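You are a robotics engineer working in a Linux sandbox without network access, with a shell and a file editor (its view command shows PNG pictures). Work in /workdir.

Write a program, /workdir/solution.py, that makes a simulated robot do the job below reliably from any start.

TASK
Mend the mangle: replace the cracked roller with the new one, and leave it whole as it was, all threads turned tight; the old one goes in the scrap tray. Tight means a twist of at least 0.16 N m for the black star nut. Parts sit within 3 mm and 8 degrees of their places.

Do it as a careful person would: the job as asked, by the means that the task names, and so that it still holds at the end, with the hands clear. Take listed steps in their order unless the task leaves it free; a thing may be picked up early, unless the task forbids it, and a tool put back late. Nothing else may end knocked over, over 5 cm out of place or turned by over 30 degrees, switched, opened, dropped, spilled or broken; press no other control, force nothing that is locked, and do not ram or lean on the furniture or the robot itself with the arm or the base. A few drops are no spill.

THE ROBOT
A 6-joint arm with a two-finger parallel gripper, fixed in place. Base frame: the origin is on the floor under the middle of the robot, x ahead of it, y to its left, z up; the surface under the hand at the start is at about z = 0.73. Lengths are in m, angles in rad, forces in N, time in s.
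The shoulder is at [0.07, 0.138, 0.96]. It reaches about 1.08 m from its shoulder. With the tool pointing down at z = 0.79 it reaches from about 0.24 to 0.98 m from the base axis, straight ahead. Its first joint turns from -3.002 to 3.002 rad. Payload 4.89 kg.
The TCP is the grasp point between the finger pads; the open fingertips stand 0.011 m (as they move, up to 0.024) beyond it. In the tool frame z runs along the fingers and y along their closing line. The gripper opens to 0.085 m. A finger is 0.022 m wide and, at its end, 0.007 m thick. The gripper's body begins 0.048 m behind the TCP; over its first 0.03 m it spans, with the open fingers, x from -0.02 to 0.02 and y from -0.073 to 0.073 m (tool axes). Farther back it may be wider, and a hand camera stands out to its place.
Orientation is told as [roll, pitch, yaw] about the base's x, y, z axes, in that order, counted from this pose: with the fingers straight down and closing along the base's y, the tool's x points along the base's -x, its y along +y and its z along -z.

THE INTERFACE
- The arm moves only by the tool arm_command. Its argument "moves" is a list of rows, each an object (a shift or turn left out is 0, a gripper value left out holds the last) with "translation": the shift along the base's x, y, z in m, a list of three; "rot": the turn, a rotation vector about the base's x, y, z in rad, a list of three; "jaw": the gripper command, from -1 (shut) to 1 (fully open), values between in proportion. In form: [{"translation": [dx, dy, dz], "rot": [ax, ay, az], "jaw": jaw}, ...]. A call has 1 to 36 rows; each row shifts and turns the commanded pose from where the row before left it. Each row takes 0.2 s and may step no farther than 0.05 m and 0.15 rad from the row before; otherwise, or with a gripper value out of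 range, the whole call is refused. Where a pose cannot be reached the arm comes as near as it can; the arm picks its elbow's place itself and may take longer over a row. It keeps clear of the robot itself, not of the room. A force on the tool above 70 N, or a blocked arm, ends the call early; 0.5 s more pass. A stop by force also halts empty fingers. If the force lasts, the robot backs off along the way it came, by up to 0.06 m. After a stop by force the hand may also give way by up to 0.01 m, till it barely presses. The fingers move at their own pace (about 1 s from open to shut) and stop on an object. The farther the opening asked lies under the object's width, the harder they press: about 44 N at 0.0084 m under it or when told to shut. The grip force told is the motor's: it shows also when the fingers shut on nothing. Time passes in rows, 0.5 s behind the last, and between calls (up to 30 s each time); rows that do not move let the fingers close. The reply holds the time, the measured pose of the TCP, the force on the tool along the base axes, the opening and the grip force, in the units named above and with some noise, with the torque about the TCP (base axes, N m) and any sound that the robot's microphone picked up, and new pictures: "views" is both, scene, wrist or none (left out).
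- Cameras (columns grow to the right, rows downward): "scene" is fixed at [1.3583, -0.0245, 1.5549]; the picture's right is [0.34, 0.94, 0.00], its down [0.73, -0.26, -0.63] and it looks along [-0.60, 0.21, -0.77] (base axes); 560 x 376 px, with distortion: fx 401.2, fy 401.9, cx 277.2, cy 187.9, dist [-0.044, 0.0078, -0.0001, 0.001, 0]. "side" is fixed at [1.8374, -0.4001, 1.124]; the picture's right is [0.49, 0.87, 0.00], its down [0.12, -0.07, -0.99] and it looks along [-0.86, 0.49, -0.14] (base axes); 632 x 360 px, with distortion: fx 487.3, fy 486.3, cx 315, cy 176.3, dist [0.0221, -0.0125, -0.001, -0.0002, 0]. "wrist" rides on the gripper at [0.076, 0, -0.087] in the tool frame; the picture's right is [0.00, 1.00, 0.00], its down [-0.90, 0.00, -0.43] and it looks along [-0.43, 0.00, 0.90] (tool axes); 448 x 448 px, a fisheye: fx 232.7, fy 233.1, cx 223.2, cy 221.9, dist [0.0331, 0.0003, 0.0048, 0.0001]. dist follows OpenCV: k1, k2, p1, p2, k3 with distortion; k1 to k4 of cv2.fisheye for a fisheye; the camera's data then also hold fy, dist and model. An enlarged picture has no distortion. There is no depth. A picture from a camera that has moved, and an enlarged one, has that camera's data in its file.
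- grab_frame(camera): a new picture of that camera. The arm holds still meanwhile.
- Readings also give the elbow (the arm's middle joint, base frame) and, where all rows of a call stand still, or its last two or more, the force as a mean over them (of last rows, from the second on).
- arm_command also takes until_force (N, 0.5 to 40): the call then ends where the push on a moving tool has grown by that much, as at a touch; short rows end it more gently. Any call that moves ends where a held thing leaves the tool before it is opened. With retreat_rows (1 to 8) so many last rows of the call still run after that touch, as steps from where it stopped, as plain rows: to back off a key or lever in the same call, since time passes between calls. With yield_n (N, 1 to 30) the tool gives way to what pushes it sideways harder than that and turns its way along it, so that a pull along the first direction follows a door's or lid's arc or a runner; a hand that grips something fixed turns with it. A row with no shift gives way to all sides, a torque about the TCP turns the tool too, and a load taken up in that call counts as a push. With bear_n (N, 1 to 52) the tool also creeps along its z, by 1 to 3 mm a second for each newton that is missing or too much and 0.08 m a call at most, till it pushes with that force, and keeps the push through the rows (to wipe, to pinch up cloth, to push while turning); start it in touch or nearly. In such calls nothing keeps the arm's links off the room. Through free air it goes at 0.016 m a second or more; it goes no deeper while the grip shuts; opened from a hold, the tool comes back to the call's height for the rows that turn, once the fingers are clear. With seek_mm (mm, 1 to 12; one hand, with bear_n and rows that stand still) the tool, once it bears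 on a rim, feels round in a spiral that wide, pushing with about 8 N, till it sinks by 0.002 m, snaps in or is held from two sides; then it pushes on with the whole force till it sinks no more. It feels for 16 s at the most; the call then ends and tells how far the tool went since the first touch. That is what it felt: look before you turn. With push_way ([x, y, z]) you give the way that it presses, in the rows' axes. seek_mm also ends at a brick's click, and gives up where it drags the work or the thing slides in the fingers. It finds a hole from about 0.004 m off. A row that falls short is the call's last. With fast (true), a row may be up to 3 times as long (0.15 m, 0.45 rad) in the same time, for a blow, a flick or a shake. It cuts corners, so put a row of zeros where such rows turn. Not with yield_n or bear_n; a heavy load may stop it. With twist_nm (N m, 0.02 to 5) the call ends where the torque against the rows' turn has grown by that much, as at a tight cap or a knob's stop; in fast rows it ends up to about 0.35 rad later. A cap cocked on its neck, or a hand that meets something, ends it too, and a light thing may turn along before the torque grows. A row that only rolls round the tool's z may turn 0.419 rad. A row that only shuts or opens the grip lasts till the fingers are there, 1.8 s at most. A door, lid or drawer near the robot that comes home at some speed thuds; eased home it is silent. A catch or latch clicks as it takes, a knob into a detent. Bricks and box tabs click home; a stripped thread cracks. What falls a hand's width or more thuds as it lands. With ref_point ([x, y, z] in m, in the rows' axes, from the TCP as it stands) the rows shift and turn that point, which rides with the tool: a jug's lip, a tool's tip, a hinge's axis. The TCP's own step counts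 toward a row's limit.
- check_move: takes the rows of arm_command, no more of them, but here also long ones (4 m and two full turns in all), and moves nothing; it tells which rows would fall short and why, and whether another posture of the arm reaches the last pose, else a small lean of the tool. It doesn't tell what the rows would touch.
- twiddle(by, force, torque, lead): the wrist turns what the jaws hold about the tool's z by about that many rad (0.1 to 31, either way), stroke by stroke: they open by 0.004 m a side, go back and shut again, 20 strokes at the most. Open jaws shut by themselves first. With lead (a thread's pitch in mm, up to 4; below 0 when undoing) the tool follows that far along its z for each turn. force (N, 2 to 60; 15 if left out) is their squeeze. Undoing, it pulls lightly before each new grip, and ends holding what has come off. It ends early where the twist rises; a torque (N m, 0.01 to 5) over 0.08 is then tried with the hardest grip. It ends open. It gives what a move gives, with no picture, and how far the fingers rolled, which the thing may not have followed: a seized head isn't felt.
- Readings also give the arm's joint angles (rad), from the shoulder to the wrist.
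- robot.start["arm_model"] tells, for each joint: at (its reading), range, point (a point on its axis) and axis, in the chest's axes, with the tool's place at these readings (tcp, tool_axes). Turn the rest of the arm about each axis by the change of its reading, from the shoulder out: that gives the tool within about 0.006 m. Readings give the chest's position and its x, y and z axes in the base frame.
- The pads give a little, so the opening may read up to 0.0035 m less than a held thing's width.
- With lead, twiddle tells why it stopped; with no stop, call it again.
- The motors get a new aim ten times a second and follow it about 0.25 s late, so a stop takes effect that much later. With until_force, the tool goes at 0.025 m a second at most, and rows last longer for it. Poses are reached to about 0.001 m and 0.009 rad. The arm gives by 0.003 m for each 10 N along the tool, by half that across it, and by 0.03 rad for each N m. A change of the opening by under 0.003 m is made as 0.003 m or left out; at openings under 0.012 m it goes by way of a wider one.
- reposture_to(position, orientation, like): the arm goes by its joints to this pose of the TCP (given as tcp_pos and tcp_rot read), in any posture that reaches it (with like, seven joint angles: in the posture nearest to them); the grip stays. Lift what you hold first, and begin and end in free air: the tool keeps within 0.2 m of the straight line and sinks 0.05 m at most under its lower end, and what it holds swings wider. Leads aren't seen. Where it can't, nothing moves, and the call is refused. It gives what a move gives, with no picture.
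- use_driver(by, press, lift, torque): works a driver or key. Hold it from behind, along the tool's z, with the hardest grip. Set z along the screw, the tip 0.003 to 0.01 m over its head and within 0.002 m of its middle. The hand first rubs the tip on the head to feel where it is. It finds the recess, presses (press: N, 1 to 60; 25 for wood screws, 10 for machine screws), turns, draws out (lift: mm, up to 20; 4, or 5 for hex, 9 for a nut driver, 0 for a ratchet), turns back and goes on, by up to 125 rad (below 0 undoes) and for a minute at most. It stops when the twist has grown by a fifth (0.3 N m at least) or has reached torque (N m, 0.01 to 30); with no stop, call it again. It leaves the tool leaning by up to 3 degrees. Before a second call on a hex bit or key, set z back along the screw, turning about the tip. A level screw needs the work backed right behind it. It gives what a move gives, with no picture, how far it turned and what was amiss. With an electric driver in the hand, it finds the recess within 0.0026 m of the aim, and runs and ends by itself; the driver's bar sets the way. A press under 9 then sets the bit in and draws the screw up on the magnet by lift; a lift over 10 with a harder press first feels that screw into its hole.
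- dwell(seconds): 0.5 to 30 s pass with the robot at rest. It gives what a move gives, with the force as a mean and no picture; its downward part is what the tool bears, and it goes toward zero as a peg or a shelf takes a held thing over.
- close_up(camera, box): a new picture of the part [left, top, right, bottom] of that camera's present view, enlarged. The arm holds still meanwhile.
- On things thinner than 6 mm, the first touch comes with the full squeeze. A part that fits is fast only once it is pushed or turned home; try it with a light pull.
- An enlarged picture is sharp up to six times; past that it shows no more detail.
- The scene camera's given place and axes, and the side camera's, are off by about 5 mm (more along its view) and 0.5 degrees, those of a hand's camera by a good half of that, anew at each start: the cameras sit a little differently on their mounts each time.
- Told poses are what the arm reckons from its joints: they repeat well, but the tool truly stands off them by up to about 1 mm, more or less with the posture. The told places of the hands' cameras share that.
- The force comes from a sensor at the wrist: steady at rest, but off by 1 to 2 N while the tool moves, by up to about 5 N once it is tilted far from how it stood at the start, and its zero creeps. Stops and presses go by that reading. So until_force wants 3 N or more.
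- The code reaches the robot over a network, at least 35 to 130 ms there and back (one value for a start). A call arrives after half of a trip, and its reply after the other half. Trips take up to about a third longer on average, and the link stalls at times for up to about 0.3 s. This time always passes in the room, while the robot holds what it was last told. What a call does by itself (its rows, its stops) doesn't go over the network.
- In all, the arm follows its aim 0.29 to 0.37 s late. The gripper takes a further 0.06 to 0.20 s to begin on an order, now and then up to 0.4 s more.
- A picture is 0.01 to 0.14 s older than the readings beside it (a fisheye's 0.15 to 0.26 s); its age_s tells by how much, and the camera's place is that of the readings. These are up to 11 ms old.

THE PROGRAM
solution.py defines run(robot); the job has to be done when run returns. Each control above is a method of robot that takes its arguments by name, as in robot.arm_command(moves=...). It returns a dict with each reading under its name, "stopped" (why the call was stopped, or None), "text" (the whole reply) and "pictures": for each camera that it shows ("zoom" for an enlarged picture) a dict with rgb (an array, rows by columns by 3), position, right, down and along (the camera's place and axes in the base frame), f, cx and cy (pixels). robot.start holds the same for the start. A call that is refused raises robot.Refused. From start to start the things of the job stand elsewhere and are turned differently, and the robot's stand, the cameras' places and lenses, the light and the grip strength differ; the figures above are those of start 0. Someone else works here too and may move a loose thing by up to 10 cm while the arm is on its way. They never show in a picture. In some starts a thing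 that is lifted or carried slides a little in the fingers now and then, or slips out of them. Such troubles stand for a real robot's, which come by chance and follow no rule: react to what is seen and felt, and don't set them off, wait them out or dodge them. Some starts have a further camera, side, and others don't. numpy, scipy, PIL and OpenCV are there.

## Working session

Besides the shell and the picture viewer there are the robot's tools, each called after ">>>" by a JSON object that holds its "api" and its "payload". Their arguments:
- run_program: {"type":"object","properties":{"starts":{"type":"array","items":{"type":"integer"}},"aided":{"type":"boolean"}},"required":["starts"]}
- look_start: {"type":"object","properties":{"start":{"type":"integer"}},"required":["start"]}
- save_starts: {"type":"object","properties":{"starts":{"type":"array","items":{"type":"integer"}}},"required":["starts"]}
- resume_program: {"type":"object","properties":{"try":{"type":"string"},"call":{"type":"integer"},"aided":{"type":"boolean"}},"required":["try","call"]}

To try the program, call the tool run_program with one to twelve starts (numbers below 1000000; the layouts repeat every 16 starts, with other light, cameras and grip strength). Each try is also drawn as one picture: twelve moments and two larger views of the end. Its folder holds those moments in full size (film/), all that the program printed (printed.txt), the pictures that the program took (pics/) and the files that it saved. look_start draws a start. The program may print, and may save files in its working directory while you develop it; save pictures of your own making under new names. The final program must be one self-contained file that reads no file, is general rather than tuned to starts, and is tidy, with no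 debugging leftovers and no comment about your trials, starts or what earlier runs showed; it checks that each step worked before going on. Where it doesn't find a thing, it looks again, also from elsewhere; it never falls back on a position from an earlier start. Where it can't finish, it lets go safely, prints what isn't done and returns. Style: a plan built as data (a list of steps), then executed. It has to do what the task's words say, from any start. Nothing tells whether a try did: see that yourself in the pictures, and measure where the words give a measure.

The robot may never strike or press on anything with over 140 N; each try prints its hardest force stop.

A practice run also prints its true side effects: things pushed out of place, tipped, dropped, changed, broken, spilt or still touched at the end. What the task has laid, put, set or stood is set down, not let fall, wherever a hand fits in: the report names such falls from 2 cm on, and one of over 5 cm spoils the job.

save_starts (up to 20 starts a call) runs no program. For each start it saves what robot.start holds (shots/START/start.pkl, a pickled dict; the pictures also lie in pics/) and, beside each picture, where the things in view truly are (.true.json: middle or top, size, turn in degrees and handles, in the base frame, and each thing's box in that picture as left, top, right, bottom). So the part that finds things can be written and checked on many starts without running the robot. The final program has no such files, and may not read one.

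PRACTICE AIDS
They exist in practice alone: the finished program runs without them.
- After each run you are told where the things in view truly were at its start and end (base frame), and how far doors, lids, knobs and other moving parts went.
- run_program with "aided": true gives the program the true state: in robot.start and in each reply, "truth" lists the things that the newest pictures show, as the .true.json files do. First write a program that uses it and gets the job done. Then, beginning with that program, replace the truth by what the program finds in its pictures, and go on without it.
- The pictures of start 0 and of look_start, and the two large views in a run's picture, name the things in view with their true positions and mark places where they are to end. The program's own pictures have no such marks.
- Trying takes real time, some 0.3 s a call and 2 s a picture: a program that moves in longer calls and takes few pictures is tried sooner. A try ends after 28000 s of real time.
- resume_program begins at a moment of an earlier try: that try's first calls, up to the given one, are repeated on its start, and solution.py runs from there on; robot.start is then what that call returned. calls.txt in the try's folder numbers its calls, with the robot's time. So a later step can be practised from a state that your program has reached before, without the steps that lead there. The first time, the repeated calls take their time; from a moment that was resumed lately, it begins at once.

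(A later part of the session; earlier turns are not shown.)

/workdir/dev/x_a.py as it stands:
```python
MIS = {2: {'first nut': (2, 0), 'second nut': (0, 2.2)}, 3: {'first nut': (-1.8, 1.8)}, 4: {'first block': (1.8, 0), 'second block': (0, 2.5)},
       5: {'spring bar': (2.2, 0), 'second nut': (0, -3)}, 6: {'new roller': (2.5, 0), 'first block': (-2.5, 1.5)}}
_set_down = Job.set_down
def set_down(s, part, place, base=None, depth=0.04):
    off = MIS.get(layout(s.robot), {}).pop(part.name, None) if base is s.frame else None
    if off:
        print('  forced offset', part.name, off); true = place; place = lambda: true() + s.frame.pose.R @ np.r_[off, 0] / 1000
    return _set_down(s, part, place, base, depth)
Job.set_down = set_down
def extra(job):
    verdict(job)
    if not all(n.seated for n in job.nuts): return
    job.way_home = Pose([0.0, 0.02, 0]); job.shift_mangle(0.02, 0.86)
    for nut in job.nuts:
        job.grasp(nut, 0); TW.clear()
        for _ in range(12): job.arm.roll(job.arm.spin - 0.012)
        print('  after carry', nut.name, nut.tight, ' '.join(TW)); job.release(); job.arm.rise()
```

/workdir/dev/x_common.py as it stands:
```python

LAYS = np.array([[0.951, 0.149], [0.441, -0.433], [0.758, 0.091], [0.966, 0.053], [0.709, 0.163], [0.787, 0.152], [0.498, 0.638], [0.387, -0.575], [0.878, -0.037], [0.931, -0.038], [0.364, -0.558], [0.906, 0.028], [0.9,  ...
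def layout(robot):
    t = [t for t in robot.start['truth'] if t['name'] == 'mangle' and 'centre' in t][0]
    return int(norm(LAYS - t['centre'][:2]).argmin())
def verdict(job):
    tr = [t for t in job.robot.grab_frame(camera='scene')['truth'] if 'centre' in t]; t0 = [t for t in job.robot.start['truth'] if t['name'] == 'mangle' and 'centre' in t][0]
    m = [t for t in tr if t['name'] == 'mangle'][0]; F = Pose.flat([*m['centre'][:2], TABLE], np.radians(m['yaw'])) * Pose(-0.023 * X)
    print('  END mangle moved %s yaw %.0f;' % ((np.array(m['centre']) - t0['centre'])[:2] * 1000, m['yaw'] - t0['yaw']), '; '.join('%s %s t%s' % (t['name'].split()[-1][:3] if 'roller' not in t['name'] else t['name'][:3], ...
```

>>> {"api": "run_program", "payload": {"starts": [34,35,36,37,38,41,42,43,46,48], "aided": true}}

```text
start 34: the program ran to its end; ended at 932 s after 567 calls; force stops 0; side effects: none; picture: runs/019_start34/film.png
truly, at the start (base frame, m): mangle middle [0.758, 0.091, 0.795], turned -54.0 degrees; new roller middle [0.812, 0.298, 0.757], turned -65.0 degrees; pressure block middle [0.69, 0.187, 0.813], turned -54.0 degrees; pressure block middle [0.8, 0.032, 0.812], turned -54.0 degrees; wooden spring bar middle [0.746, 0.11, 0.832], turned -54.0 degrees; black star nut middle [0.676, 0.207, 0.846], turned -54.0 degrees; black star nut middle [0.815, 0.012, 0.846], turned -54.0 degrees; cracked roller middle [0.745, 0.109, 0.79], turned -54.0 degrees; scrap tray top [0.459, 0.462, 0.734], turned -27.0 degrees; scrap tray middle [0.459, 0.462, 0.745], turned -27.0 degrees
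truly, at the end (base frame, m): mangle middle [0.739, 0.085, 0.795], turned -55.0 degrees; new roller middle [0.727, 0.104, 0.79], turned -55.0 degrees; pressure block middle [0.671, 0.181, 0.812], turned -55.0 degrees; pressure block middle [0.781, 0.025, 0.812], turned -55.0 degrees; wooden spring bar middle [0.726, 0.103, 0.831], turned -55.0 degrees; black star nut middle [0.657, 0.201, 0.845], turned 42.0 degrees; black star nut middle [0.796, 0.005, 0.845], turned 139.0 degrees; cracked roller middle [0.46, 0.462, 0.749], turned -27.0 degrees; scrap tray top [0.459, 0.462, 0.734], turned -27.0 degrees; roller cradle middle [0.812, 0.298, 0.739], turned -65.0 degrees; scrap tray middle [0.459, 0.462, 0.745], turned -27.0 degrees; mangle leaflet middle [0.94, 0.465, 0.863], turned -41.0 degrees
truly, parts that move: airer winch crank turns from 0 (shut) to 1440 (open) degrees: 0 at the start, 0 to 0 on the way, 0 at the end
  forced offset first nut (2, 0)
  settle #298 moved [  0.4  -1.  -13.3] F [ 0.3 -0.3  1.9]
  forced offset second nut (0, 2.2)
The mangle is mended.
  END mangle moved [0. 0.] yaw 0; new [0, 2, 60] t6; blo [-95, 1, 82] t0; blo [96, 0, 82] t0; bar [1, 0, 101] t0; nut [-120, 1, 115] t0; nut [120, 0, 115] t0; cra [-452, -23, 19] t0
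  after carry first nut True -14 -17 -24 -31 -38 -45 -50 -55 -53 -56 -60 -64
  after carry second nut True -15 -20 -26 -29 -30 -34 -32 -40 -29 -35 -31 -23
  [end call 567, t 932, real 1640]

start 35: the program ran to its end; ended at 1067 s after 589 calls; force stops 0; side effects: none; picture: runs/019_start35/film.png
truly, at the start (base frame, m): mangle middle [0.966, 0.053, 0.795], turned 10.0 degrees; new roller middle [0.913, 0.235, 0.757], turned -10.0 degrees; pressure block middle [0.85, 0.033, 0.813], turned 10.0 degrees; pressure block middle [1.038, 0.065, 0.812], turned 10.0 degrees; wooden spring bar middle [0.944, 0.05, 0.832], turned 10.0 degrees; black star nut middle [0.826, 0.029, 0.846], turned 10.0 degrees; black star nut middle [1.062, 0.07, 0.846], turned 10.0 degrees; cracked roller middle [0.944, 0.049, 0.79], turned 10.0 degrees; scrap tray top [0.565, 0.095, 0.734], turned 4.0 degrees
truly, at the end (base frame, m): mangle middle [0.823, 0.031, 0.795], turned 26.0 degrees; new roller middle [0.804, 0.021, 0.79], turned -154.0 degrees; pressure block middle [0.718, -0.019, 0.812], turned 26.0 degrees; pressure block middle [0.889, 0.063, 0.813], turned 25.0 degrees; wooden spring bar middle [0.804, 0.022, 0.832], turned 26.0 degrees; black star nut middle [0.695, -0.031, 0.845], turned -139.0 degrees; black star nut middle [0.911, 0.073, 0.846], turned 31.0 degrees; cracked roller middle [0.565, 0.096, 0.749], turned 4.0 degrees; scrap tray top [0.565, 0.095, 0.734], turned 4.0 degrees; roller cradle middle [0.913, 0.235, 0.739], turned -10.0 degrees; mangle leaflet middle [0.882, 0.444, 0.863], turned -1.0 degrees; scrap tray middle [0.565, 0.095, 0.745], turned 4.0 degrees
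truly, parts that move: airer winch crank turns from 0 (shut) to 1440 (open) degrees: 0 at the start, 0 to 0 on the way, 0 at the end
  the second nut does not turn
  forced offset first nut (-1.8, 1.8)
The mangle is mended.
  END mangle moved [-22.  28.] yaw 6; new [1, 0, 60] t3; blo [-94, 0, 82] t0; blo [96, 0, 83] t1; bar [1, 0, 102] t0; nut [-119, 0, 115] t0; nut [121, 1, 116] t0; cra [-337, 119, 19] t0
  after carry first nut True -10 -19 -24 -26 -1 -2 -2 -1 -2 -2 -2 -1
  after carry second nut True -13 -18 -21 -27 -2 -2 -3 -3 -3 -2 1 0
  [end call 589, t 1067, real 1787]

start 36: the program ran to its end; ended at 975 s after 606 calls; force stops 0; side effects: none; picture: runs/019_start36/film.png
truly, at the start (base frame, m): mangle middle [0.709, 0.162, 0.795], turned -64.0 degrees; new roller middle [0.852, 0.301, 0.757], turned -38.0 degrees; pressure block middle [0.657, 0.268, 0.813], turned -64.0 degrees; pressure block middle [0.741, 0.097, 0.812], turned -64.0 degrees; wooden spring bar middle [0.7, 0.183, 0.832], turned -64.0 degrees; black star nut middle [0.646, 0.29, 0.846], turned -64.0 degrees; black star nut middle [0.752, 0.075, 0.846], turned -64.0 degrees; cracked roller middle [0.699, 0.182, 0.79], turned -64.0 degrees; scrap tray top [0.516, 0.458, 0.734], turned -63.0 degrees; scrap tray middle [0.516, 0.458, 0.745], turned -63.0 degrees; airer winch crank middle [0.834, 0.579, 1.155], turned to 0.0 degrees (shut 0.0, open 1440.0)
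truly, at the end (base frame, m): mangle middle [0.7, 0.149, 0.795], turned -64.0 degrees; new roller middle [0.689, 0.169, 0.79], turned -64.0 degrees; pressure block middle [0.648, 0.254, 0.812], turned -64.0 degrees; pressure block middle [0.732, 0.084, 0.812], turned -64.0 degrees; wooden spring bar middle [0.69, 0.169, 0.831], turned -64.0 degrees; black star nut middle [0.638, 0.277, 0.845], turned 46.0 degrees; black star nut middle [0.742, 0.061, 0.845], turned 135.0 degrees; cracked roller middle [0.518, 0.458, 0.749], turned -63.0 degrees; scrap tray top [0.516, 0.458, 0.734], turned -63.0 degrees; roller cradle middle [0.852, 0.301, 0.739], turned -38.0 degrees; scrap tray middle [0.516, 0.458, 0.745], turned -63.0 degrees; mangle leaflet middle [1.019, 0.473, 0.863], turned -50.0 degrees; airer winch crank middle [0.834, 0.579, 1.155], turned to 0.0 degrees (shut 0.0, open 1440.0)
truly, parts that move: airer winch crank turns from 0 (shut) to 1440 (open) degrees: 0 at the start, 0 to 0 on the way, 0 at the end
  forced offset first block (1.8, 0)
  settle #237 moved [ 0.5 -1.  -6. ] F [ 0.1 -0.5  0. ]
  forced offset second block (0, 2.5)
  settle #258 moved [ 1.3  1.  -6.2] F [-0.4 -0.7  1.5]
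  settle #377 moved [ -0.8  -0.2 -13.7] F [-0.3 -0.3  0.7]
The mangle is mended.
  END mangle moved [-1.  0.] yaw 0; new [0, -1, 60] t6; blo [-94, -1, 82] t0; blo [95, 0, 82] t0; bar [0, 0, 101] t0; nut [-120, -1, 115] t0; nut [120, 1, 115] t0; cra [-326, -41, 19] t0
  after carry first nut True -19 -27 -26 -25 -39 -38 -40 -49 -47 -49 -59 -56
  after carry second nut True -5 -29 -18 -27 -17 -17 -25 -15 -27 -4 -5 -12
  [end call 606, t 975, real 1760]

start 37: the program ran to its end; ended at 892 s after 508 calls; force stops 0; side effects: none; picture: runs/019_start37/film.png
truly, at the start (base frame, m): mangle middle [0.787, 0.152, 0.795], turned 0.0 degrees; new roller middle [0.882, 0.385, 0.757], turned -31.0 degrees; pressure block middle [0.669, 0.151, 0.813], turned 0.0 degrees; pressure block middle [0.859, 0.152, 0.812], turned 0.0 degrees; wooden spring bar middle [0.764, 0.152, 0.832], turned 0.0 degrees; black star nut middle [0.644, 0.151, 0.846], turned 0.0 degrees; black star nut middle [0.884, 0.152, 0.846], turned 0.0 degrees; cracked roller middle [0.764, 0.151, 0.79], turned 0.0 degrees; scrap tray top [0.511, 0.52, 0.734], turned -57.0 degrees
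truly, at the end (base frame, m): mangle middle [0.784, 0.172, 0.795], turned 0.0 degrees; new roller middle [0.762, 0.173, 0.79], turned 180.0 degrees; pressure block middle [0.667, 0.172, 0.812], turned 0.0 degrees; pressure block middle [0.857, 0.172, 0.813], turned 0.0 degrees; wooden spring bar middle [0.762, 0.172, 0.832], turned 0.0 degrees; black star nut middle [0.642, 0.172, 0.846], turned 12.0 degrees; black star nut middle [0.882, 0.171, 0.846], turned 50.0 degrees; cracked roller middle [0.51, 0.519, 0.749], turned 122.0 degrees; scrap tray top [0.511, 0.52, 0.734], turned -57.0 degrees; roller cradle middle [0.882, 0.385, 0.739], turned -31.0 degrees; mangle leaflet middle [1.021, 0.547, 0.863], turned -48.0 degrees
truly, parts that move: airer winch crank turns from 0 (shut) to 1440 (open) degrees: 0 at the start, 0 to 0 on the way, 0 at the end
  forced offset spring bar (2.2, 0)
  settle #279 moved [ -1.   -0.4 -34.5] F [ 0.3 -0.7  1.5]
  forced offset second nut (0, -3)
  settle #374 moved [ -1.4   2.6 -14.3] F [ 0.6 -0.4  0.7]
The mangle is mended.
  END mangle moved [0. 0.] yaw 0; new [0, 0, 60] t2; blo [-94, -1, 82] t0; blo [96, 0, 83] t0; bar [0, 0, 102] t0; nut [-120, -1, 115] t0; nut [120, 0, 116] t0; cra [-254, 367, 19] t0
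  after carry first nut True -12 -18 -24 2 2 0 -1 -1 -1 0 0 0
  after carry second nut True -11 -15 -20 -22 -28 -1 0 -1 0 -1 0 0
  [end call 508, t 892, real 1533]

start 38: the program ran to its end; ended at 1307 s after 875 calls; force stops 0; side effects: none; picture: runs/019_start38/film.png
truly, at the start (base frame, m): mangle middle [0.498, 0.638, 0.795], turned 32.0 degrees; new roller middle [0.472, 0.83, 0.757], turned 3.0 degrees; pressure block middle [0.399, 0.575, 0.813], turned 32.0 degrees; pressure block middle [0.56, 0.676, 0.812], turned 32.0 degrees; wooden spring bar middle [0.479, 0.627, 0.832], turned 32.0 degrees; black star nut middle [0.378, 0.562, 0.846], turned 32.0 degrees; black star nut middle [0.581, 0.69, 0.846], turned 32.0 degrees; cracked roller middle [0.479, 0.625, 0.79], turned 32.0 degrees; scrap tray top [0.138, 0.714, 0.734], turned -20.0 degrees
truly, at the end (base frame, m): mangle middle [0.478, 0.645, 0.795], turned 32.0 degrees; new roller middle [0.459, 0.632, 0.79], turned -148.0 degrees; pressure block middle [0.377, 0.583, 0.812], turned 31.0 degrees; pressure block middle [0.54, 0.682, 0.812], turned 31.0 degrees; wooden spring bar middle [0.458, 0.632, 0.831], turned 31.0 degrees; black star nut middle [0.356, 0.57, 0.845], turned -109.0 degrees; black star nut middle [0.561, 0.695, 0.845], turned 117.0 degrees; cracked roller middle [0.138, 0.713, 0.749], turned 160.0 degrees; scrap tray top [0.138, 0.714, 0.734], turned -20.0 degrees; roller cradle middle [0.472, 0.83, 0.739], turned 3.0 degrees; mangle leaflet middle [0.495, 1.046, 0.863], turned -4.0 degrees
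truly, parts that move: airer winch crank turns from 0 (shut) to 1440 (open) degrees: 0 at the start, 0 to 0 on the way, 0 at the end
  forced offset new roller (2.5, 0)
  settle #216 moved [ -2.2  -1.7 -13.9] F [ 0.5  0.8 -2.3]
  the new roller does not come down onto its place
  forced offset first block (-2.5, 1.5)
  settle #246 moved [ 0.2  0.7 -4.1] F [4.7 1.3 6. ]
  settle #308 moved [  0.1  -0.6 -12.5] F [0.3 1.6 0.7]
The mangle is mended.
  END mangle moved [0. 0.] yaw 0; new [1, -1, 60] t22; blo [-95, 0, 82] t0; blo [96, -1, 82] t0; bar [1, 0, 101] t0; nut [-119, 1, 115] t0; nut [121, 0, 115] t0; cra [-243, 254, 19] t0
  after carry first nut True -22 -34 -31 -33 -42 -44 -28 -40 -40 -38 -41 -38
  after carry second nut True -17 -29 -31 -35 -40 -42 -45 -44 -51 -46 -46 -53
  [end call 875, t 1307, real 2507]

start 41: the program ran to its end; ended at 954 s after 543 calls; force stops 0; side effects: none; picture: runs/019_start41/film.png
truly, at the start (base frame, m): mangle middle [0.931, -0.038, 0.795], turned 15.0 degrees; new roller middle [0.95, 0.179, 0.757], turned 24.0 degrees; pressure block middle [0.817, -0.069, 0.813], turned 15.0 degrees; pressure block middle [1.001, -0.019, 0.812], turned 15.0 degrees; wooden spring bar middle [0.909, -0.043, 0.832], turned 15.0 degrees; black star nut middle [0.793, -0.075, 0.846], turned 15.0 degrees; black star nut middle [1.025, -0.012, 0.846], turned 15.0 degrees; cracked roller middle [0.909, -0.044, 0.79], turned 15.0 degrees; scrap tray top [0.594, 0.007, 0.734], turned 19.0 degrees; airer winch crank middle [0.73, 0.349, 1.155], turned to 0.0 degrees (shut 0.0, open 1440.0); iron plug middle [0.6, 0.487, 1.081], turned -180.0 degrees; scrap tray middle [0.594, 0.007, 0.745], turned 19.0 degrees
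truly, at the end (base frame, m): mangle middle [0.826, -0.039, 0.795], turned 24.0 degrees; new roller middle [0.806, -0.048, 0.79], turned 24.0 degrees; pressure block middle [0.719, -0.088, 0.812], turned 25.0 degrees; pressure block middle [0.892, -0.008, 0.812], turned 25.0 degrees; wooden spring bar middle [0.805, -0.049, 0.831], turned 24.0 degrees; black star nut middle [0.696, -0.098, 0.845], turned -64.0 degrees; black star nut middle [0.914, 0.002, 0.845], turned -83.0 degrees; cracked roller middle [0.595, 0.006, 0.749], turned 19.0 degrees; scrap tray top [0.594, 0.007, 0.734], turned 19.0 degrees; roller cradle middle [0.95, 0.179, 0.739], turned 24.0 degrees; scrap tray middle [0.594, 0.007, 0.745], turned 19.0 degrees; mangle leaflet middle [0.929, 0.407, 0.863], turned 5.0 degrees
truly, parts that move: airer winch crank turns from 0 (shut) to 1440 (open) degrees: 0 at the start, 0 to 0 on the way, 0 at the end
  settle #310 moved [ -0.9  -0.3 -13.3] F [0.1 0.5 0.4]
The mangle is mended.
  END mangle moved [-4. -1.] yaw 0; new [1, 0, 60] t5; blo [-95, 1, 82] t0; blo [96, 0, 82] t0; bar [-1, 0, 101] t0; nut [-120, 1, 115] t0; nut [120, 0, 115] t0; cra [-286, 129, 19] t0
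  after carry first nut True -19 -21 -26 -26 -33 -32 -6 -8 -8 -9 -9 -8
  after carry second nut True -20 -16 -26 -26 -26 -32 -34 -40 -6 0 -1 -7
  [end call 543, t 954, real 1704]

start 42: the program ran to its end; ended at 956 s after 569 calls; force stops 0; side effects: none; picture: runs/019_start42/film.png
truly, at the start (base frame, m): mangle middle [0.364, -0.557, 0.795], turned -156.0 degrees; new roller middle [0.578, -0.63, 0.757], turned -155.0 degrees; pressure block middle [0.472, -0.51, 0.813], turned -156.0 degrees; pressure block middle [0.298, -0.586, 0.812], turned -156.0 degrees; wooden spring bar middle [0.385, -0.549, 0.832], turned -156.0 degrees; black star nut middle [0.495, -0.5, 0.846], turned -156.0 degrees; black star nut middle [0.275, -0.596, 0.846], turned -156.0 degrees; cracked roller middle [0.384, -0.548, 0.79], turned -156.0 degrees; scrap tray top [0.706, -0.292, 0.734], turned -131.0 degrees
truly, at the end (base frame, m): mangle middle [0.36, -0.537, 0.795], turned -157.0 degrees; new roller middle [0.382, -0.527, 0.79], turned -157.0 degrees; pressure block middle [0.469, -0.491, 0.812], turned -157.0 degrees; pressure block middle [0.293, -0.565, 0.812], turned -157.0 degrees; wooden spring bar middle [0.382, -0.528, 0.831], turned -157.0 degrees; black star nut middle [0.492, -0.482, 0.845], turned -106.0 degrees; black star nut middle [0.27, -0.574, 0.845], turned 37.0 degrees; cracked roller middle [0.705, -0.293, 0.749], turned -131.0 degrees; scrap tray top [0.706, -0.292, 0.734], turned -131.0 degrees; roller cradle middle [0.578, -0.63, 0.739], turned -155.0 degrees; scrap tray middle [0.706, -0.292, 0.745], turned -131.0 degrees; mangle leaflet middle [0.757, -0.814, 0.863], turned -134.0 degrees
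truly, parts that move: airer winch crank turns from 0 (shut) to 1440 (open) degrees: 0 at the start, 0 to 0 on the way, 0 at the end
The mangle is mended.
  END mangle moved [0. 1.] yaw 0; new [0, -1, 60] t6; blo [-95, 1, 82] t0; blo [96, -1, 82] t0; bar [0, 0, 101] t0; nut [-120, 1, 115] t0; nut [120, -1, 115] t0; cra [-395, -102, 19] t0
  after carry first nut True -7 -16 -24 -38 -39 -46 -44 -48 -44 -54 -59 -14
  after carry second nut True -20 -22 -16 -34 -36 -30 -39 -39 -47 -40 -20 -48
  [end call 569, t 956, real 1660]

start 43: the program ran to its end; ended at 1071 s after 579 calls; force stops 0; side effects: none; picture: runs/019_start43/film.png
truly, at the start (base frame, m): mangle middle [0.906, 0.028, 0.795], turned -17.0 degrees; new roller middle [0.872, 0.242, 0.757], turned 3.0 degrees; pressure block middle [0.794, 0.063, 0.813], turned -17.0 degrees; pressure block middle [0.975, 0.007, 0.812], turned -17.0 degrees; wooden spring bar middle [0.885, 0.036, 0.832], turned -17.0 degrees; black star nut middle [0.77, 0.07, 0.846], turned -17.0 degrees; black star nut middle [0.999, 0.0, 0.846], turned -17.0 degrees; cracked roller middle [0.884, 0.035, 0.79], turned -17.0 degrees; scrap tray top [0.539, 0.098, 0.734], turned -7.0 degrees; scrap tray middle [0.539, 0.098, 0.745], turned -7.0 degrees
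truly, at the end (base frame, m): mangle middle [0.85, 0.013, 0.795], turned -47.0 degrees; new roller middle [0.836, 0.03, 0.79], turned 133.0 degrees; pressure block middle [0.77, 0.1, 0.812], turned -47.0 degrees; pressure block middle [0.9, -0.039, 0.812], turned -47.0 degrees; wooden spring bar middle [0.836, 0.031, 0.831], turned -47.0 degrees; black star nut middle [0.753, 0.118, 0.845], turned 14.0 degrees; black star nut middle [0.917, -0.058, 0.845], turned -136.0 degrees; cracked roller middle [0.54, 0.099, 0.749], turned -7.0 degrees; scrap tray top [0.539, 0.098, 0.734], turned -7.0 degrees; roller cradle middle [0.872, 0.242, 0.739], turned 3.0 degrees; scrap tray middle [0.539, 0.098, 0.745], turned -7.0 degrees; mangle leaflet middle [0.885, 0.447, 0.863], turned -1.0 degrees; airer winch crank middle [0.68, 0.399, 1.155], turned to 0.0 degrees (shut 0.0, open 1440.0)
truly, parts that move: airer winch crank turns from 0 (shut) to 1440 (open) degrees: 0 at the start, 0 to 0 on the way, 0 at the end
  settle #232 moved [  1.6   0.1 -13.3] F [-1.1  0.3 -0.9]
  settle #391 moved [  1.1   0.5 -14.6] F [ 1.8 -0.4  1.3]
The mangle is mended.
  END mangle moved [-3.  1.] yaw 0; new [1, 1, 60] t3; blo [-95, -1, 82] t0; blo [95, 0, 82] t0; bar [0, 0, 101] t0; nut [-120, 0, 115] t0; nut [120, -1, 115] t0; cra [-345, -39, 19] t0
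  after carry first nut True -21 -24 -26 -35 -40 -40 -43 -23 -21 -16 -21 -15
  after carry second nut True -17 -20 -26 -22 -32 -34 -30 -39 -40 -31 -40 -28
  [end call 579, t 1071, real 1884]

start 46: the program ran to its end; ended at 981 s after 570 calls; force stops 0; side effects: none; picture: runs/019_start46/film.png
truly, at the start (base frame, m): mangle middle [0.476, -0.637, 0.795], turned -74.0 degrees; new roller middle [0.678, -0.54, 0.757], turned -82.0 degrees; pressure block middle [0.442, -0.524, 0.813], turned -74.0 degrees; pressure block middle [0.496, -0.706, 0.812], turned -74.0 degrees; wooden spring bar middle [0.47, -0.615, 0.832], turned -74.0 degrees; black star nut middle [0.435, -0.5, 0.846], turned -74.0 degrees; black star nut middle [0.503, -0.73, 0.846], turned -74.0 degrees; cracked roller middle [0.469, -0.615, 0.79], turned -74.0 degrees; scrap tray top [0.553, -0.214, 0.734], turned -105.0 degrees; airer winch crank middle [0.849, -0.33, 1.155], turned to 0.0 degrees (shut 0.0, open 1440.0); scrap tray middle [0.553, -0.214, 0.745], turned -105.0 degrees; roller cradle middle [0.678, -0.54, 0.739], turned -82.0 degrees
truly, at the end (base frame, m): mangle middle [0.456, -0.64, 0.795], turned -73.0 degrees; new roller middle [0.451, -0.618, 0.79], turned -73.0 degrees; pressure block middle [0.423, -0.527, 0.812], turned -73.0 degrees; pressure block middle [0.477, -0.71, 0.812], turned -73.0 degrees; wooden spring bar middle [0.45, -0.618, 0.831], turned -73.0 degrees; black star nut middle [0.416, -0.503, 0.845], turned 80.0 degrees; black star nut middle [0.484, -0.733, 0.845], turned -179.0 degrees; cracked roller middle [0.554, -0.214, 0.749], turned -105.0 degrees; scrap tray top [0.553, -0.215, 0.734], turned -105.0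 degrees; roller cradle middle [0.678, -0.54, 0.739], turned -82.0 degrees; scrap tray middle [0.553, -0.215, 0.745], turned -105.0 degrees
truly, parts that move: airer winch crank turns from 0 (shut) to 1440 (open) degrees: 0 at the start, 0 to 0 on the way, 0 at the end
  settle #373 moved [ -0.2   0.3 -12.6] F [ 1.3 -0.5  1.1]
The mangle is mended.
  END mangle moved [0. 0.] yaw 0; new [0, 0, 60] t6; blo [-95, -2, 82] t0; blo [96, 1, 82] t0; bar [0, -1, 101] t0; nut [-120, -2, 115] t0; nut [120, 0, 115] t0; cra [-362, 192, 19] t0
  after carry first nut True -27 -30 -36 -40 -43 -47 -53 -55 -59 -62 -36 -31
  after carry second nut True -24 -27 -28 -34 -33 -39 -42 -43 -50 -48 -48 -55
  [end call 570, t 981, real 1700]

start 48: the program ran to its end; ended at 984 s after 570 calls; force stops 0; side effects: none; picture: runs/019_start48/film.png
truly, at the start (base frame, m): mangle middle [0.951, 0.149, 0.795], turned 20.0 degrees; new roller middle [0.885, 0.344, 0.757], turned 6.0 degrees; pressure block middle [0.84, 0.11, 0.813], turned 20.0 degrees; pressure block middle [1.019, 0.173, 0.812], turned 20.0 degrees; wooden spring bar middle [0.93, 0.142, 0.832], turned 20.0 degrees; black star nut middle [0.817, 0.101, 0.846], turned 20.0 degrees; black star nut middle [1.043, 0.181, 0.846], turned 20.0 degrees; cracked roller middle [0.93, 0.141, 0.79], turned 20.0 degrees; scrap tray top [0.557, 0.166, 0.734], turned 3.0 degrees; airer winch crank middle [0.68, 0.499, 1.155], turned to 0.0 degrees (shut 0.0, open 1440.0)
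truly, at the end (base frame, m): mangle middle [0.813, 0.083, 0.795], turned 19.0 degrees; new roller middle [0.793, 0.075, 0.79], turned 19.0 degrees; pressure block middle [0.703, 0.045, 0.812], turned 19.0 degrees; pressure block middle [0.882, 0.107, 0.812], turned 19.0 degrees; wooden spring bar middle [0.792, 0.076, 0.831], turned 19.0 degrees; black star nut middle [0.678, 0.037, 0.845], turned 149.0 degrees; black star nut middle [0.905, 0.115, 0.845], turned 83.0 degrees; cracked roller middle [0.556, 0.165, 0.749], turned 3.0 degrees; scrap tray top [0.557, 0.166, 0.734], turned 3.0 degrees; roller cradle middle [0.885, 0.344, 0.739], turned 6.0 degrees; scrap tray middle [0.557, 0.166, 0.745], turned 3.0 degrees; mangle leaflet middle [0.875, 0.542, 0.863], turned -2.0 degrees
truly, parts that move: airer winch crank turns from 0 (shut) to 1440 (open) degrees: 0 at the start, 0 to 0 on the way, 0 at the end
The mangle is mended.
  END mangle moved [-6. -3.] yaw -1; new [2, 0, 60] t3; blo [-93, 0, 82] t0; blo [96, 1, 82] t0; bar [1, 0, 101] t0; nut [-119, 0, 115] t0; nut [121, 0, 115] t0; cra [-339, 145, 19] t0
  after carry first nut True -15 -15 -26 -29 -32 -37 -40 -48 -50 -55 -58 -59
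  after carry second nut True -19 -24 -28 -25 -30 -35 -36 -29 -38 -33 -38 -35
  [end call 570, t 984, real 1726]
```

```bash
cd /workdir
for s in 35 37 38; do echo "== $s"; grep -h "draw_up\|holds\|^make" runs/019_start$s/trace.txt | sed 's/0000000[0-9]*//; s/9999999[0-9]*//' | cut -c5-150; done; grep -n -B8 -A6 "does not turn" runs/019_start35/trace.txt | cut -c1-170; grep -A12 "^put the mangle back" runs/019_start35/trace.txt | cut -c1-170;  grep -A8 "^bring the" runs/019_start35/trace.txt | cut -c1-170
```

```text
== 35
 sure of the mangle
#411 draw_up first nut -> 0.227 roll 0.19: 18 13 33 54
#415 holds first nut -> True roll -0.02: 35 -17 -24 -29
#416 draw_up first nut -> 0.06 roll 0.03: 58
#491 draw_up second nut -> 0.305 roll 0.29: 25 29 31 31 45 55
#495 holds second nut -> True roll -0.02: 27 -15 -17 -29
#496 draw_up second nut -> 0.06 roll 0.03: 62
 sure that both nuts are tight
#505 draw_up first nut -> 0.06 roll 0.03: 70
#513 holds first nut -> True roll -0.06: 33 8 -3 -11 -13 -15 -22 -27
#514 draw_up first nut -> 0.06 roll 0.03: 60
== 37
 sure of the mangle
#351 draw_up first nut -> 0.06 roll 0.04: 51
#354 holds first nut -> True roll -0.01: 31 -16 -28
#355 draw_up first nut -> 0.06 roll 0.03: 58
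#421 draw_up second nut -> 0.06 roll 0.03: 64
#427 holds second nut -> True roll -0.04: 24 5 -16 -19 -23 -27
#428 draw_up second nut -> 0.06 roll 0.03: 62
 sure that both nuts are tight
#437 draw_up first nut -> 0.06 roll 0.03: 68
#445 holds first nut -> True roll -0.06: 27 9 -4 -11 -12 -17 -21 -27
#446 draw_up first nut -> 0.06 roll 0.03: 59
== 38
 sure of the mangle
#366 draw_up first nut -> 0.3434 roll 0.32: 43 37 31 28 17 37 51
#369 holds first nut -> True roll -0.01: 29 -16 -32
#370 draw_up first nut -> 0.06 roll 0.03: 60
#479 draw_up second nut -> 1.833 roll 1.83: 7 12 13 13 13 14 16 16 17 19 21 21 27 26 28 30 27 28 17 23 29 32 33 34 36 36 37 39 36 44 41 45 48 47 4
#499 holds second nut -> False roll -0.23: 8 0 -11 -8 -15 -15 -17 -15 -14 -18 -11 -16 -18 -16 -16 -15 -17 -17 -18 -16
#516 draw_up second nut -> 0.743 roll 0.72: 18 20 20 28 28 31 34 37 36 36 42 40 44 43 45 50
 sure that both nuts are tight
#525 draw_up first nut -> 0.06 roll 0.04: 64
#532 holds first nut -> True roll -0.05: 28 0 -18 -20 -23 -26 -29
#533 draw_up first nut -> 0.06 roll 0.02: 63
#545 draw_up second nut -> 0.1545 roll 0.14: 42 45 49 58
#565 holds second nut -> False roll -0.22: 8 -3 -6 -9 -14 -11 -14 -19 -20 -21 -12 -18 -22 -25 -11 -16 -21 -15 -18 -16
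#588 draw_up second nut -> 0.8985 roll 0.88: 23 23 22 30 38 35 33 32 40 38 42 41 48 45 42 46 48 47 47 49 49 58
#597 draw_up first nut -> 0.06 roll 0.04: 64
#605 holds first nut -> True roll -0.06: 30 10 -12 -11 -14 -19 -24 -27
#606 draw_up first nut -> 0.06 roll 0.03: 60
#617 draw_up second nut -> 0.06 roll 0.11: 49 47 52
#637 holds second nut -> False roll -0.22: 0 -15 -17 -19 -14 -18 -12 -15 -12 -14 -24 -22 -24 -23 -19 -25 -23 -16 -21 -20
#649 draw_up second nut -> 0.5055 roll 0.48: 18 23 23 35 36 41 41 37 43 48 52
#658 draw_up first nut -> 0.06 roll 0.03: 63
#665 holds first nut -> True roll -0.05: 30 9 -10 -12 -19 -22 -32
#666 draw_up first nut -> 0.06 roll 0.03: 66
#693 draw_up second nut -> 0.06 roll 0.04: 60
#699 holds second nut -> True roll -0.04: 32 6 -20 -23 -24 -31
#700 draw_up second nut -> 0.06 roll 0.03: 57
#784 draw_up first nut -> 4.0785 roll -0.13: 3 2 2 5 1 5 4 2 2 4 3 4 5 5 4 4 3 5 3 6 6 7 6 5 7 4 7 7 5 4 5 6 7 8 7 10 9 11 10 11 6 9 11 12 12 11 1
#791 holds first nut -> True roll -0.05: 26 -13 -19 -20 -24 -25 -27
#794 draw_up first nut -> 0.12 roll 0.09: 48 45 52
#803 draw_up second nut -> 0.06 roll 0.04: 61
#812 holds second nut -> True roll -0.07: 24 1 -11 -16 -22 -22 -24 -25 -36
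#813 draw_up second nut -> 0.06 roll 0.03: 59
58-      #142 roll q6 -2.796 p [912.8  27.5 874.1] F [ 6.8  5.5 -0.3] Mz -0.26 w 29.2
59-      #143 t316 STOP stopped in row 3: the force on the tool changed by as much as was asked; the commanded pos  F[2.9, 2.7, 0.3] z0.8742
60-      #149 roll q6 -2.800 p [912.8  27.1 874.2] F [7.5 4.9 0.1] Mz -0.26 w 29.2
61-      #150 t329 STOP stopped in row 3: the force on the tool changed by as much as was asked; the commanded pos  F[2.4, 2.8, 1.4] z0.8742
62-      #156 roll q6 -2.801 p [912.5  27.5 874.6] F [5.5 6.1 1.3] Mz -0.22 w 29.2
63-      #157 t342 STOP stopped in row 3: the force on the tool changed by as much as was asked; the commanded pos  F[3.3, 3.3, 0.1] z0.8752
64-      #163 t353 STOP stopped in row 7: the held thing left the tool; the commanded pose is now the measured one  F[0.7, -0.2, -0.2] z0.8740
65-      #163 roll q6 0.180 p [912.2  19.5 874. ] F [ 0.7 -0.2 -0.2] Mz 0.01 w 0.0
66:  the second nut does not turn
67-    #168 spot mangle ok 0.66/0.38 n17 [789.2   1.9 730. ] y25.6 l[-0. -0.] ERR [-0.1  2.   0. ] yaw -0.4 tilt 0 1.8s
68-    #168 spot second nut ok 0.78/0.00 n4 [897.9  52.9 854.8] y18.9 l[0.1 0.3] ERR [-0.1  0.9  0.8] yaw 0.9 tilt 0 1.9s
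69-    #170 spot mangle ok 0.51/0.00 n1 [789.7   1.5 730. ] y25.2 l[-0. -0.] ERR [0.4 1.6 0. ] yaw -0.8 tilt 0 0.1s
70-    #170 spot second nut ok 0.80/0.00 n4 [898.   52.8 854.8] y18.4 l[-0.2 -0.2] ERR [-0.   0.8  0.8] yaw 0.4 tilt 0 0.2s
71-      #175 roll q6 -2.800 p [898.1  52.7 874.1] F [ 0.2  0.1 -0.3] Mz 0.02 w 29.9
72-lay the second nut aside
put the mangle back
  [call 522, t 973, real 1628]
    #524 spot mangle ok 0.55/0.00 n1 [789.    1.4 730. ] y25.6 l[0. 0.] ERR [-0.3  1.5  0. ] yaw -0.4 tilt 0 0.1s
    #524 spot spring bar ok 0.80/0.00 n1 [789.4   0.9 832.3] y25.5 l[-0.   0.3] ERR [-0.6 -0.1  0.3] yaw -0.5 tilt 0 0.2s
    #534 spot mangle ok 0.60/0.00 n1 [922.2  76.3 730. ] y16.0 l[ 0. -0.] ERR [0.3 1.6 0. ] yaw 0.0 tilt 0 0.1s
withdraw the hand
  [call 534, t 1000, real 1667]
The mangle is mended.
  END mangle moved [-22.  28.] yaw 6; new [1, 0, 60] t3; blo [-94, 0, 82] t0; blo [96, 0, 83] t1; bar [1, 0, 102] t0; nut [-119, 0, 115] t0; nut [121, 1, 116] t0; cra [-3
    #539 spot mangle ok 0.56/0.00 n1 [922.   76.3 730. ] y15.9 l[ 0. -0.] ERR [0.1 1.7 0. ] yaw -0.1 tilt 0 0.1s
    #539 spot spring bar ok 0.82/0.00 n1 [922.3  75.7 832.3] y16.0 l[0.1 0.1] ERR [-0.7  0.7  0.3] yaw -0.0 tilt 0 0.2s
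    #549 spot mangle ok 0.59/0.00 n1 [802.9  22.6 730. ] y25.6 l[0. 0.] ERR [0.5 1.7 0. ] yaw -0.4 tilt 0 0.1s
    #551 spot mangle ok 0.63/0.00 n1 [803.2  22.2 730. ] y25.5 l[0. 0.] ERR [0.9 1.3 0. ] yaw -0.5 tilt 0 0.1s
bring the mangle within reach
  [call 17, t 38, real 119]
    #20 spot mangle ok 0.59/0.00 n1 [943.6  50.4 730. ] y9.7 l[-0.  0.] ERR [ 0.2  1.4 -0. ] yaw -0.3 tilt 0 0.1s
    #20 spot spring bar ok 0.81/0.00 n1 [943.6  51.  832. ] y9.6 l[-0.2  0.6] ERR [-0.4  1.  -0. ] yaw -0.4 tilt 3 0.1s
    #30 spot mangle ok 0.57/0.00 n1 [799.2 -10.7 730. ] y19.1 l[ 0. -0.] ERR [-0.1  0.8  0. ] yaw 0.1 tilt 0 0.1s
unscrew the first nut
  [call 30, t 83, real 181]
    #32 spot mangle ok 0.64/0.00 n1 [800.3 -11.3 730. ] y18.8 l[0. 0.] ERR [1.  0.2 0. ] yaw -0.2 tilt 0 0.1s
    #32 spot first nut ok 0.70/0.00 n4 [686.9 -50.5 845.8] y18.6 l[ 0.4 -0.4] ERR [ 0.9  0.5 -0.2] yaw -0.4 tilt 0 0.2s
```

```bash
cd /workdir && ls dev && wc -l dev/p*.py && ls runs | tail -30
```

```text
build.sh
dbg.py
e1.py
e2.py
e3.py
e4.py
e5.py
e6.py
ed.py
fake.py
g1.py
g2.py
geo.py
geofit.pkl
lib0.py
m.png
m2.png
m3.png
margins.py
mk.sh
mont.py
old
p1_model.py
p2_vision.py
p3_arm.py
p4_place.py
p5_job.py
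replay.py
snaps.py
t1.py
t10.py
t11.py
t12.py
t13.py
t14.py
t2.py
t3.py
t4.py
t5.py
t6.py
t7.py
t8.py
t9.py
tail.py
tq.py
v17
vis.py
x_a.py
x_common.py
x_exp.py
x_exp2.py
x_exp3.py
x_lib.py
x_survey.py
x_tight.py
  292 dev/p1_model.py
  238 dev/p2_vision.py
  137 dev/p3_arm.py
  288 dev/p4_place.py
  581 dev/p5_job.py
 1536 total
017_start26
017_start27
017_start28
017_start29
017_start30
017_start31
017_start32
017_start33
017_start39
017_start40
018_start34
018_start35
018_start36
018_start37
018_start38
018_start41
018_start42
018_start43
018_start46
018_start48
019_start34
019_start35
019_start36
019_start37
019_start38
019_start41
019_start42
019_start43
019_start46
019_start48
```

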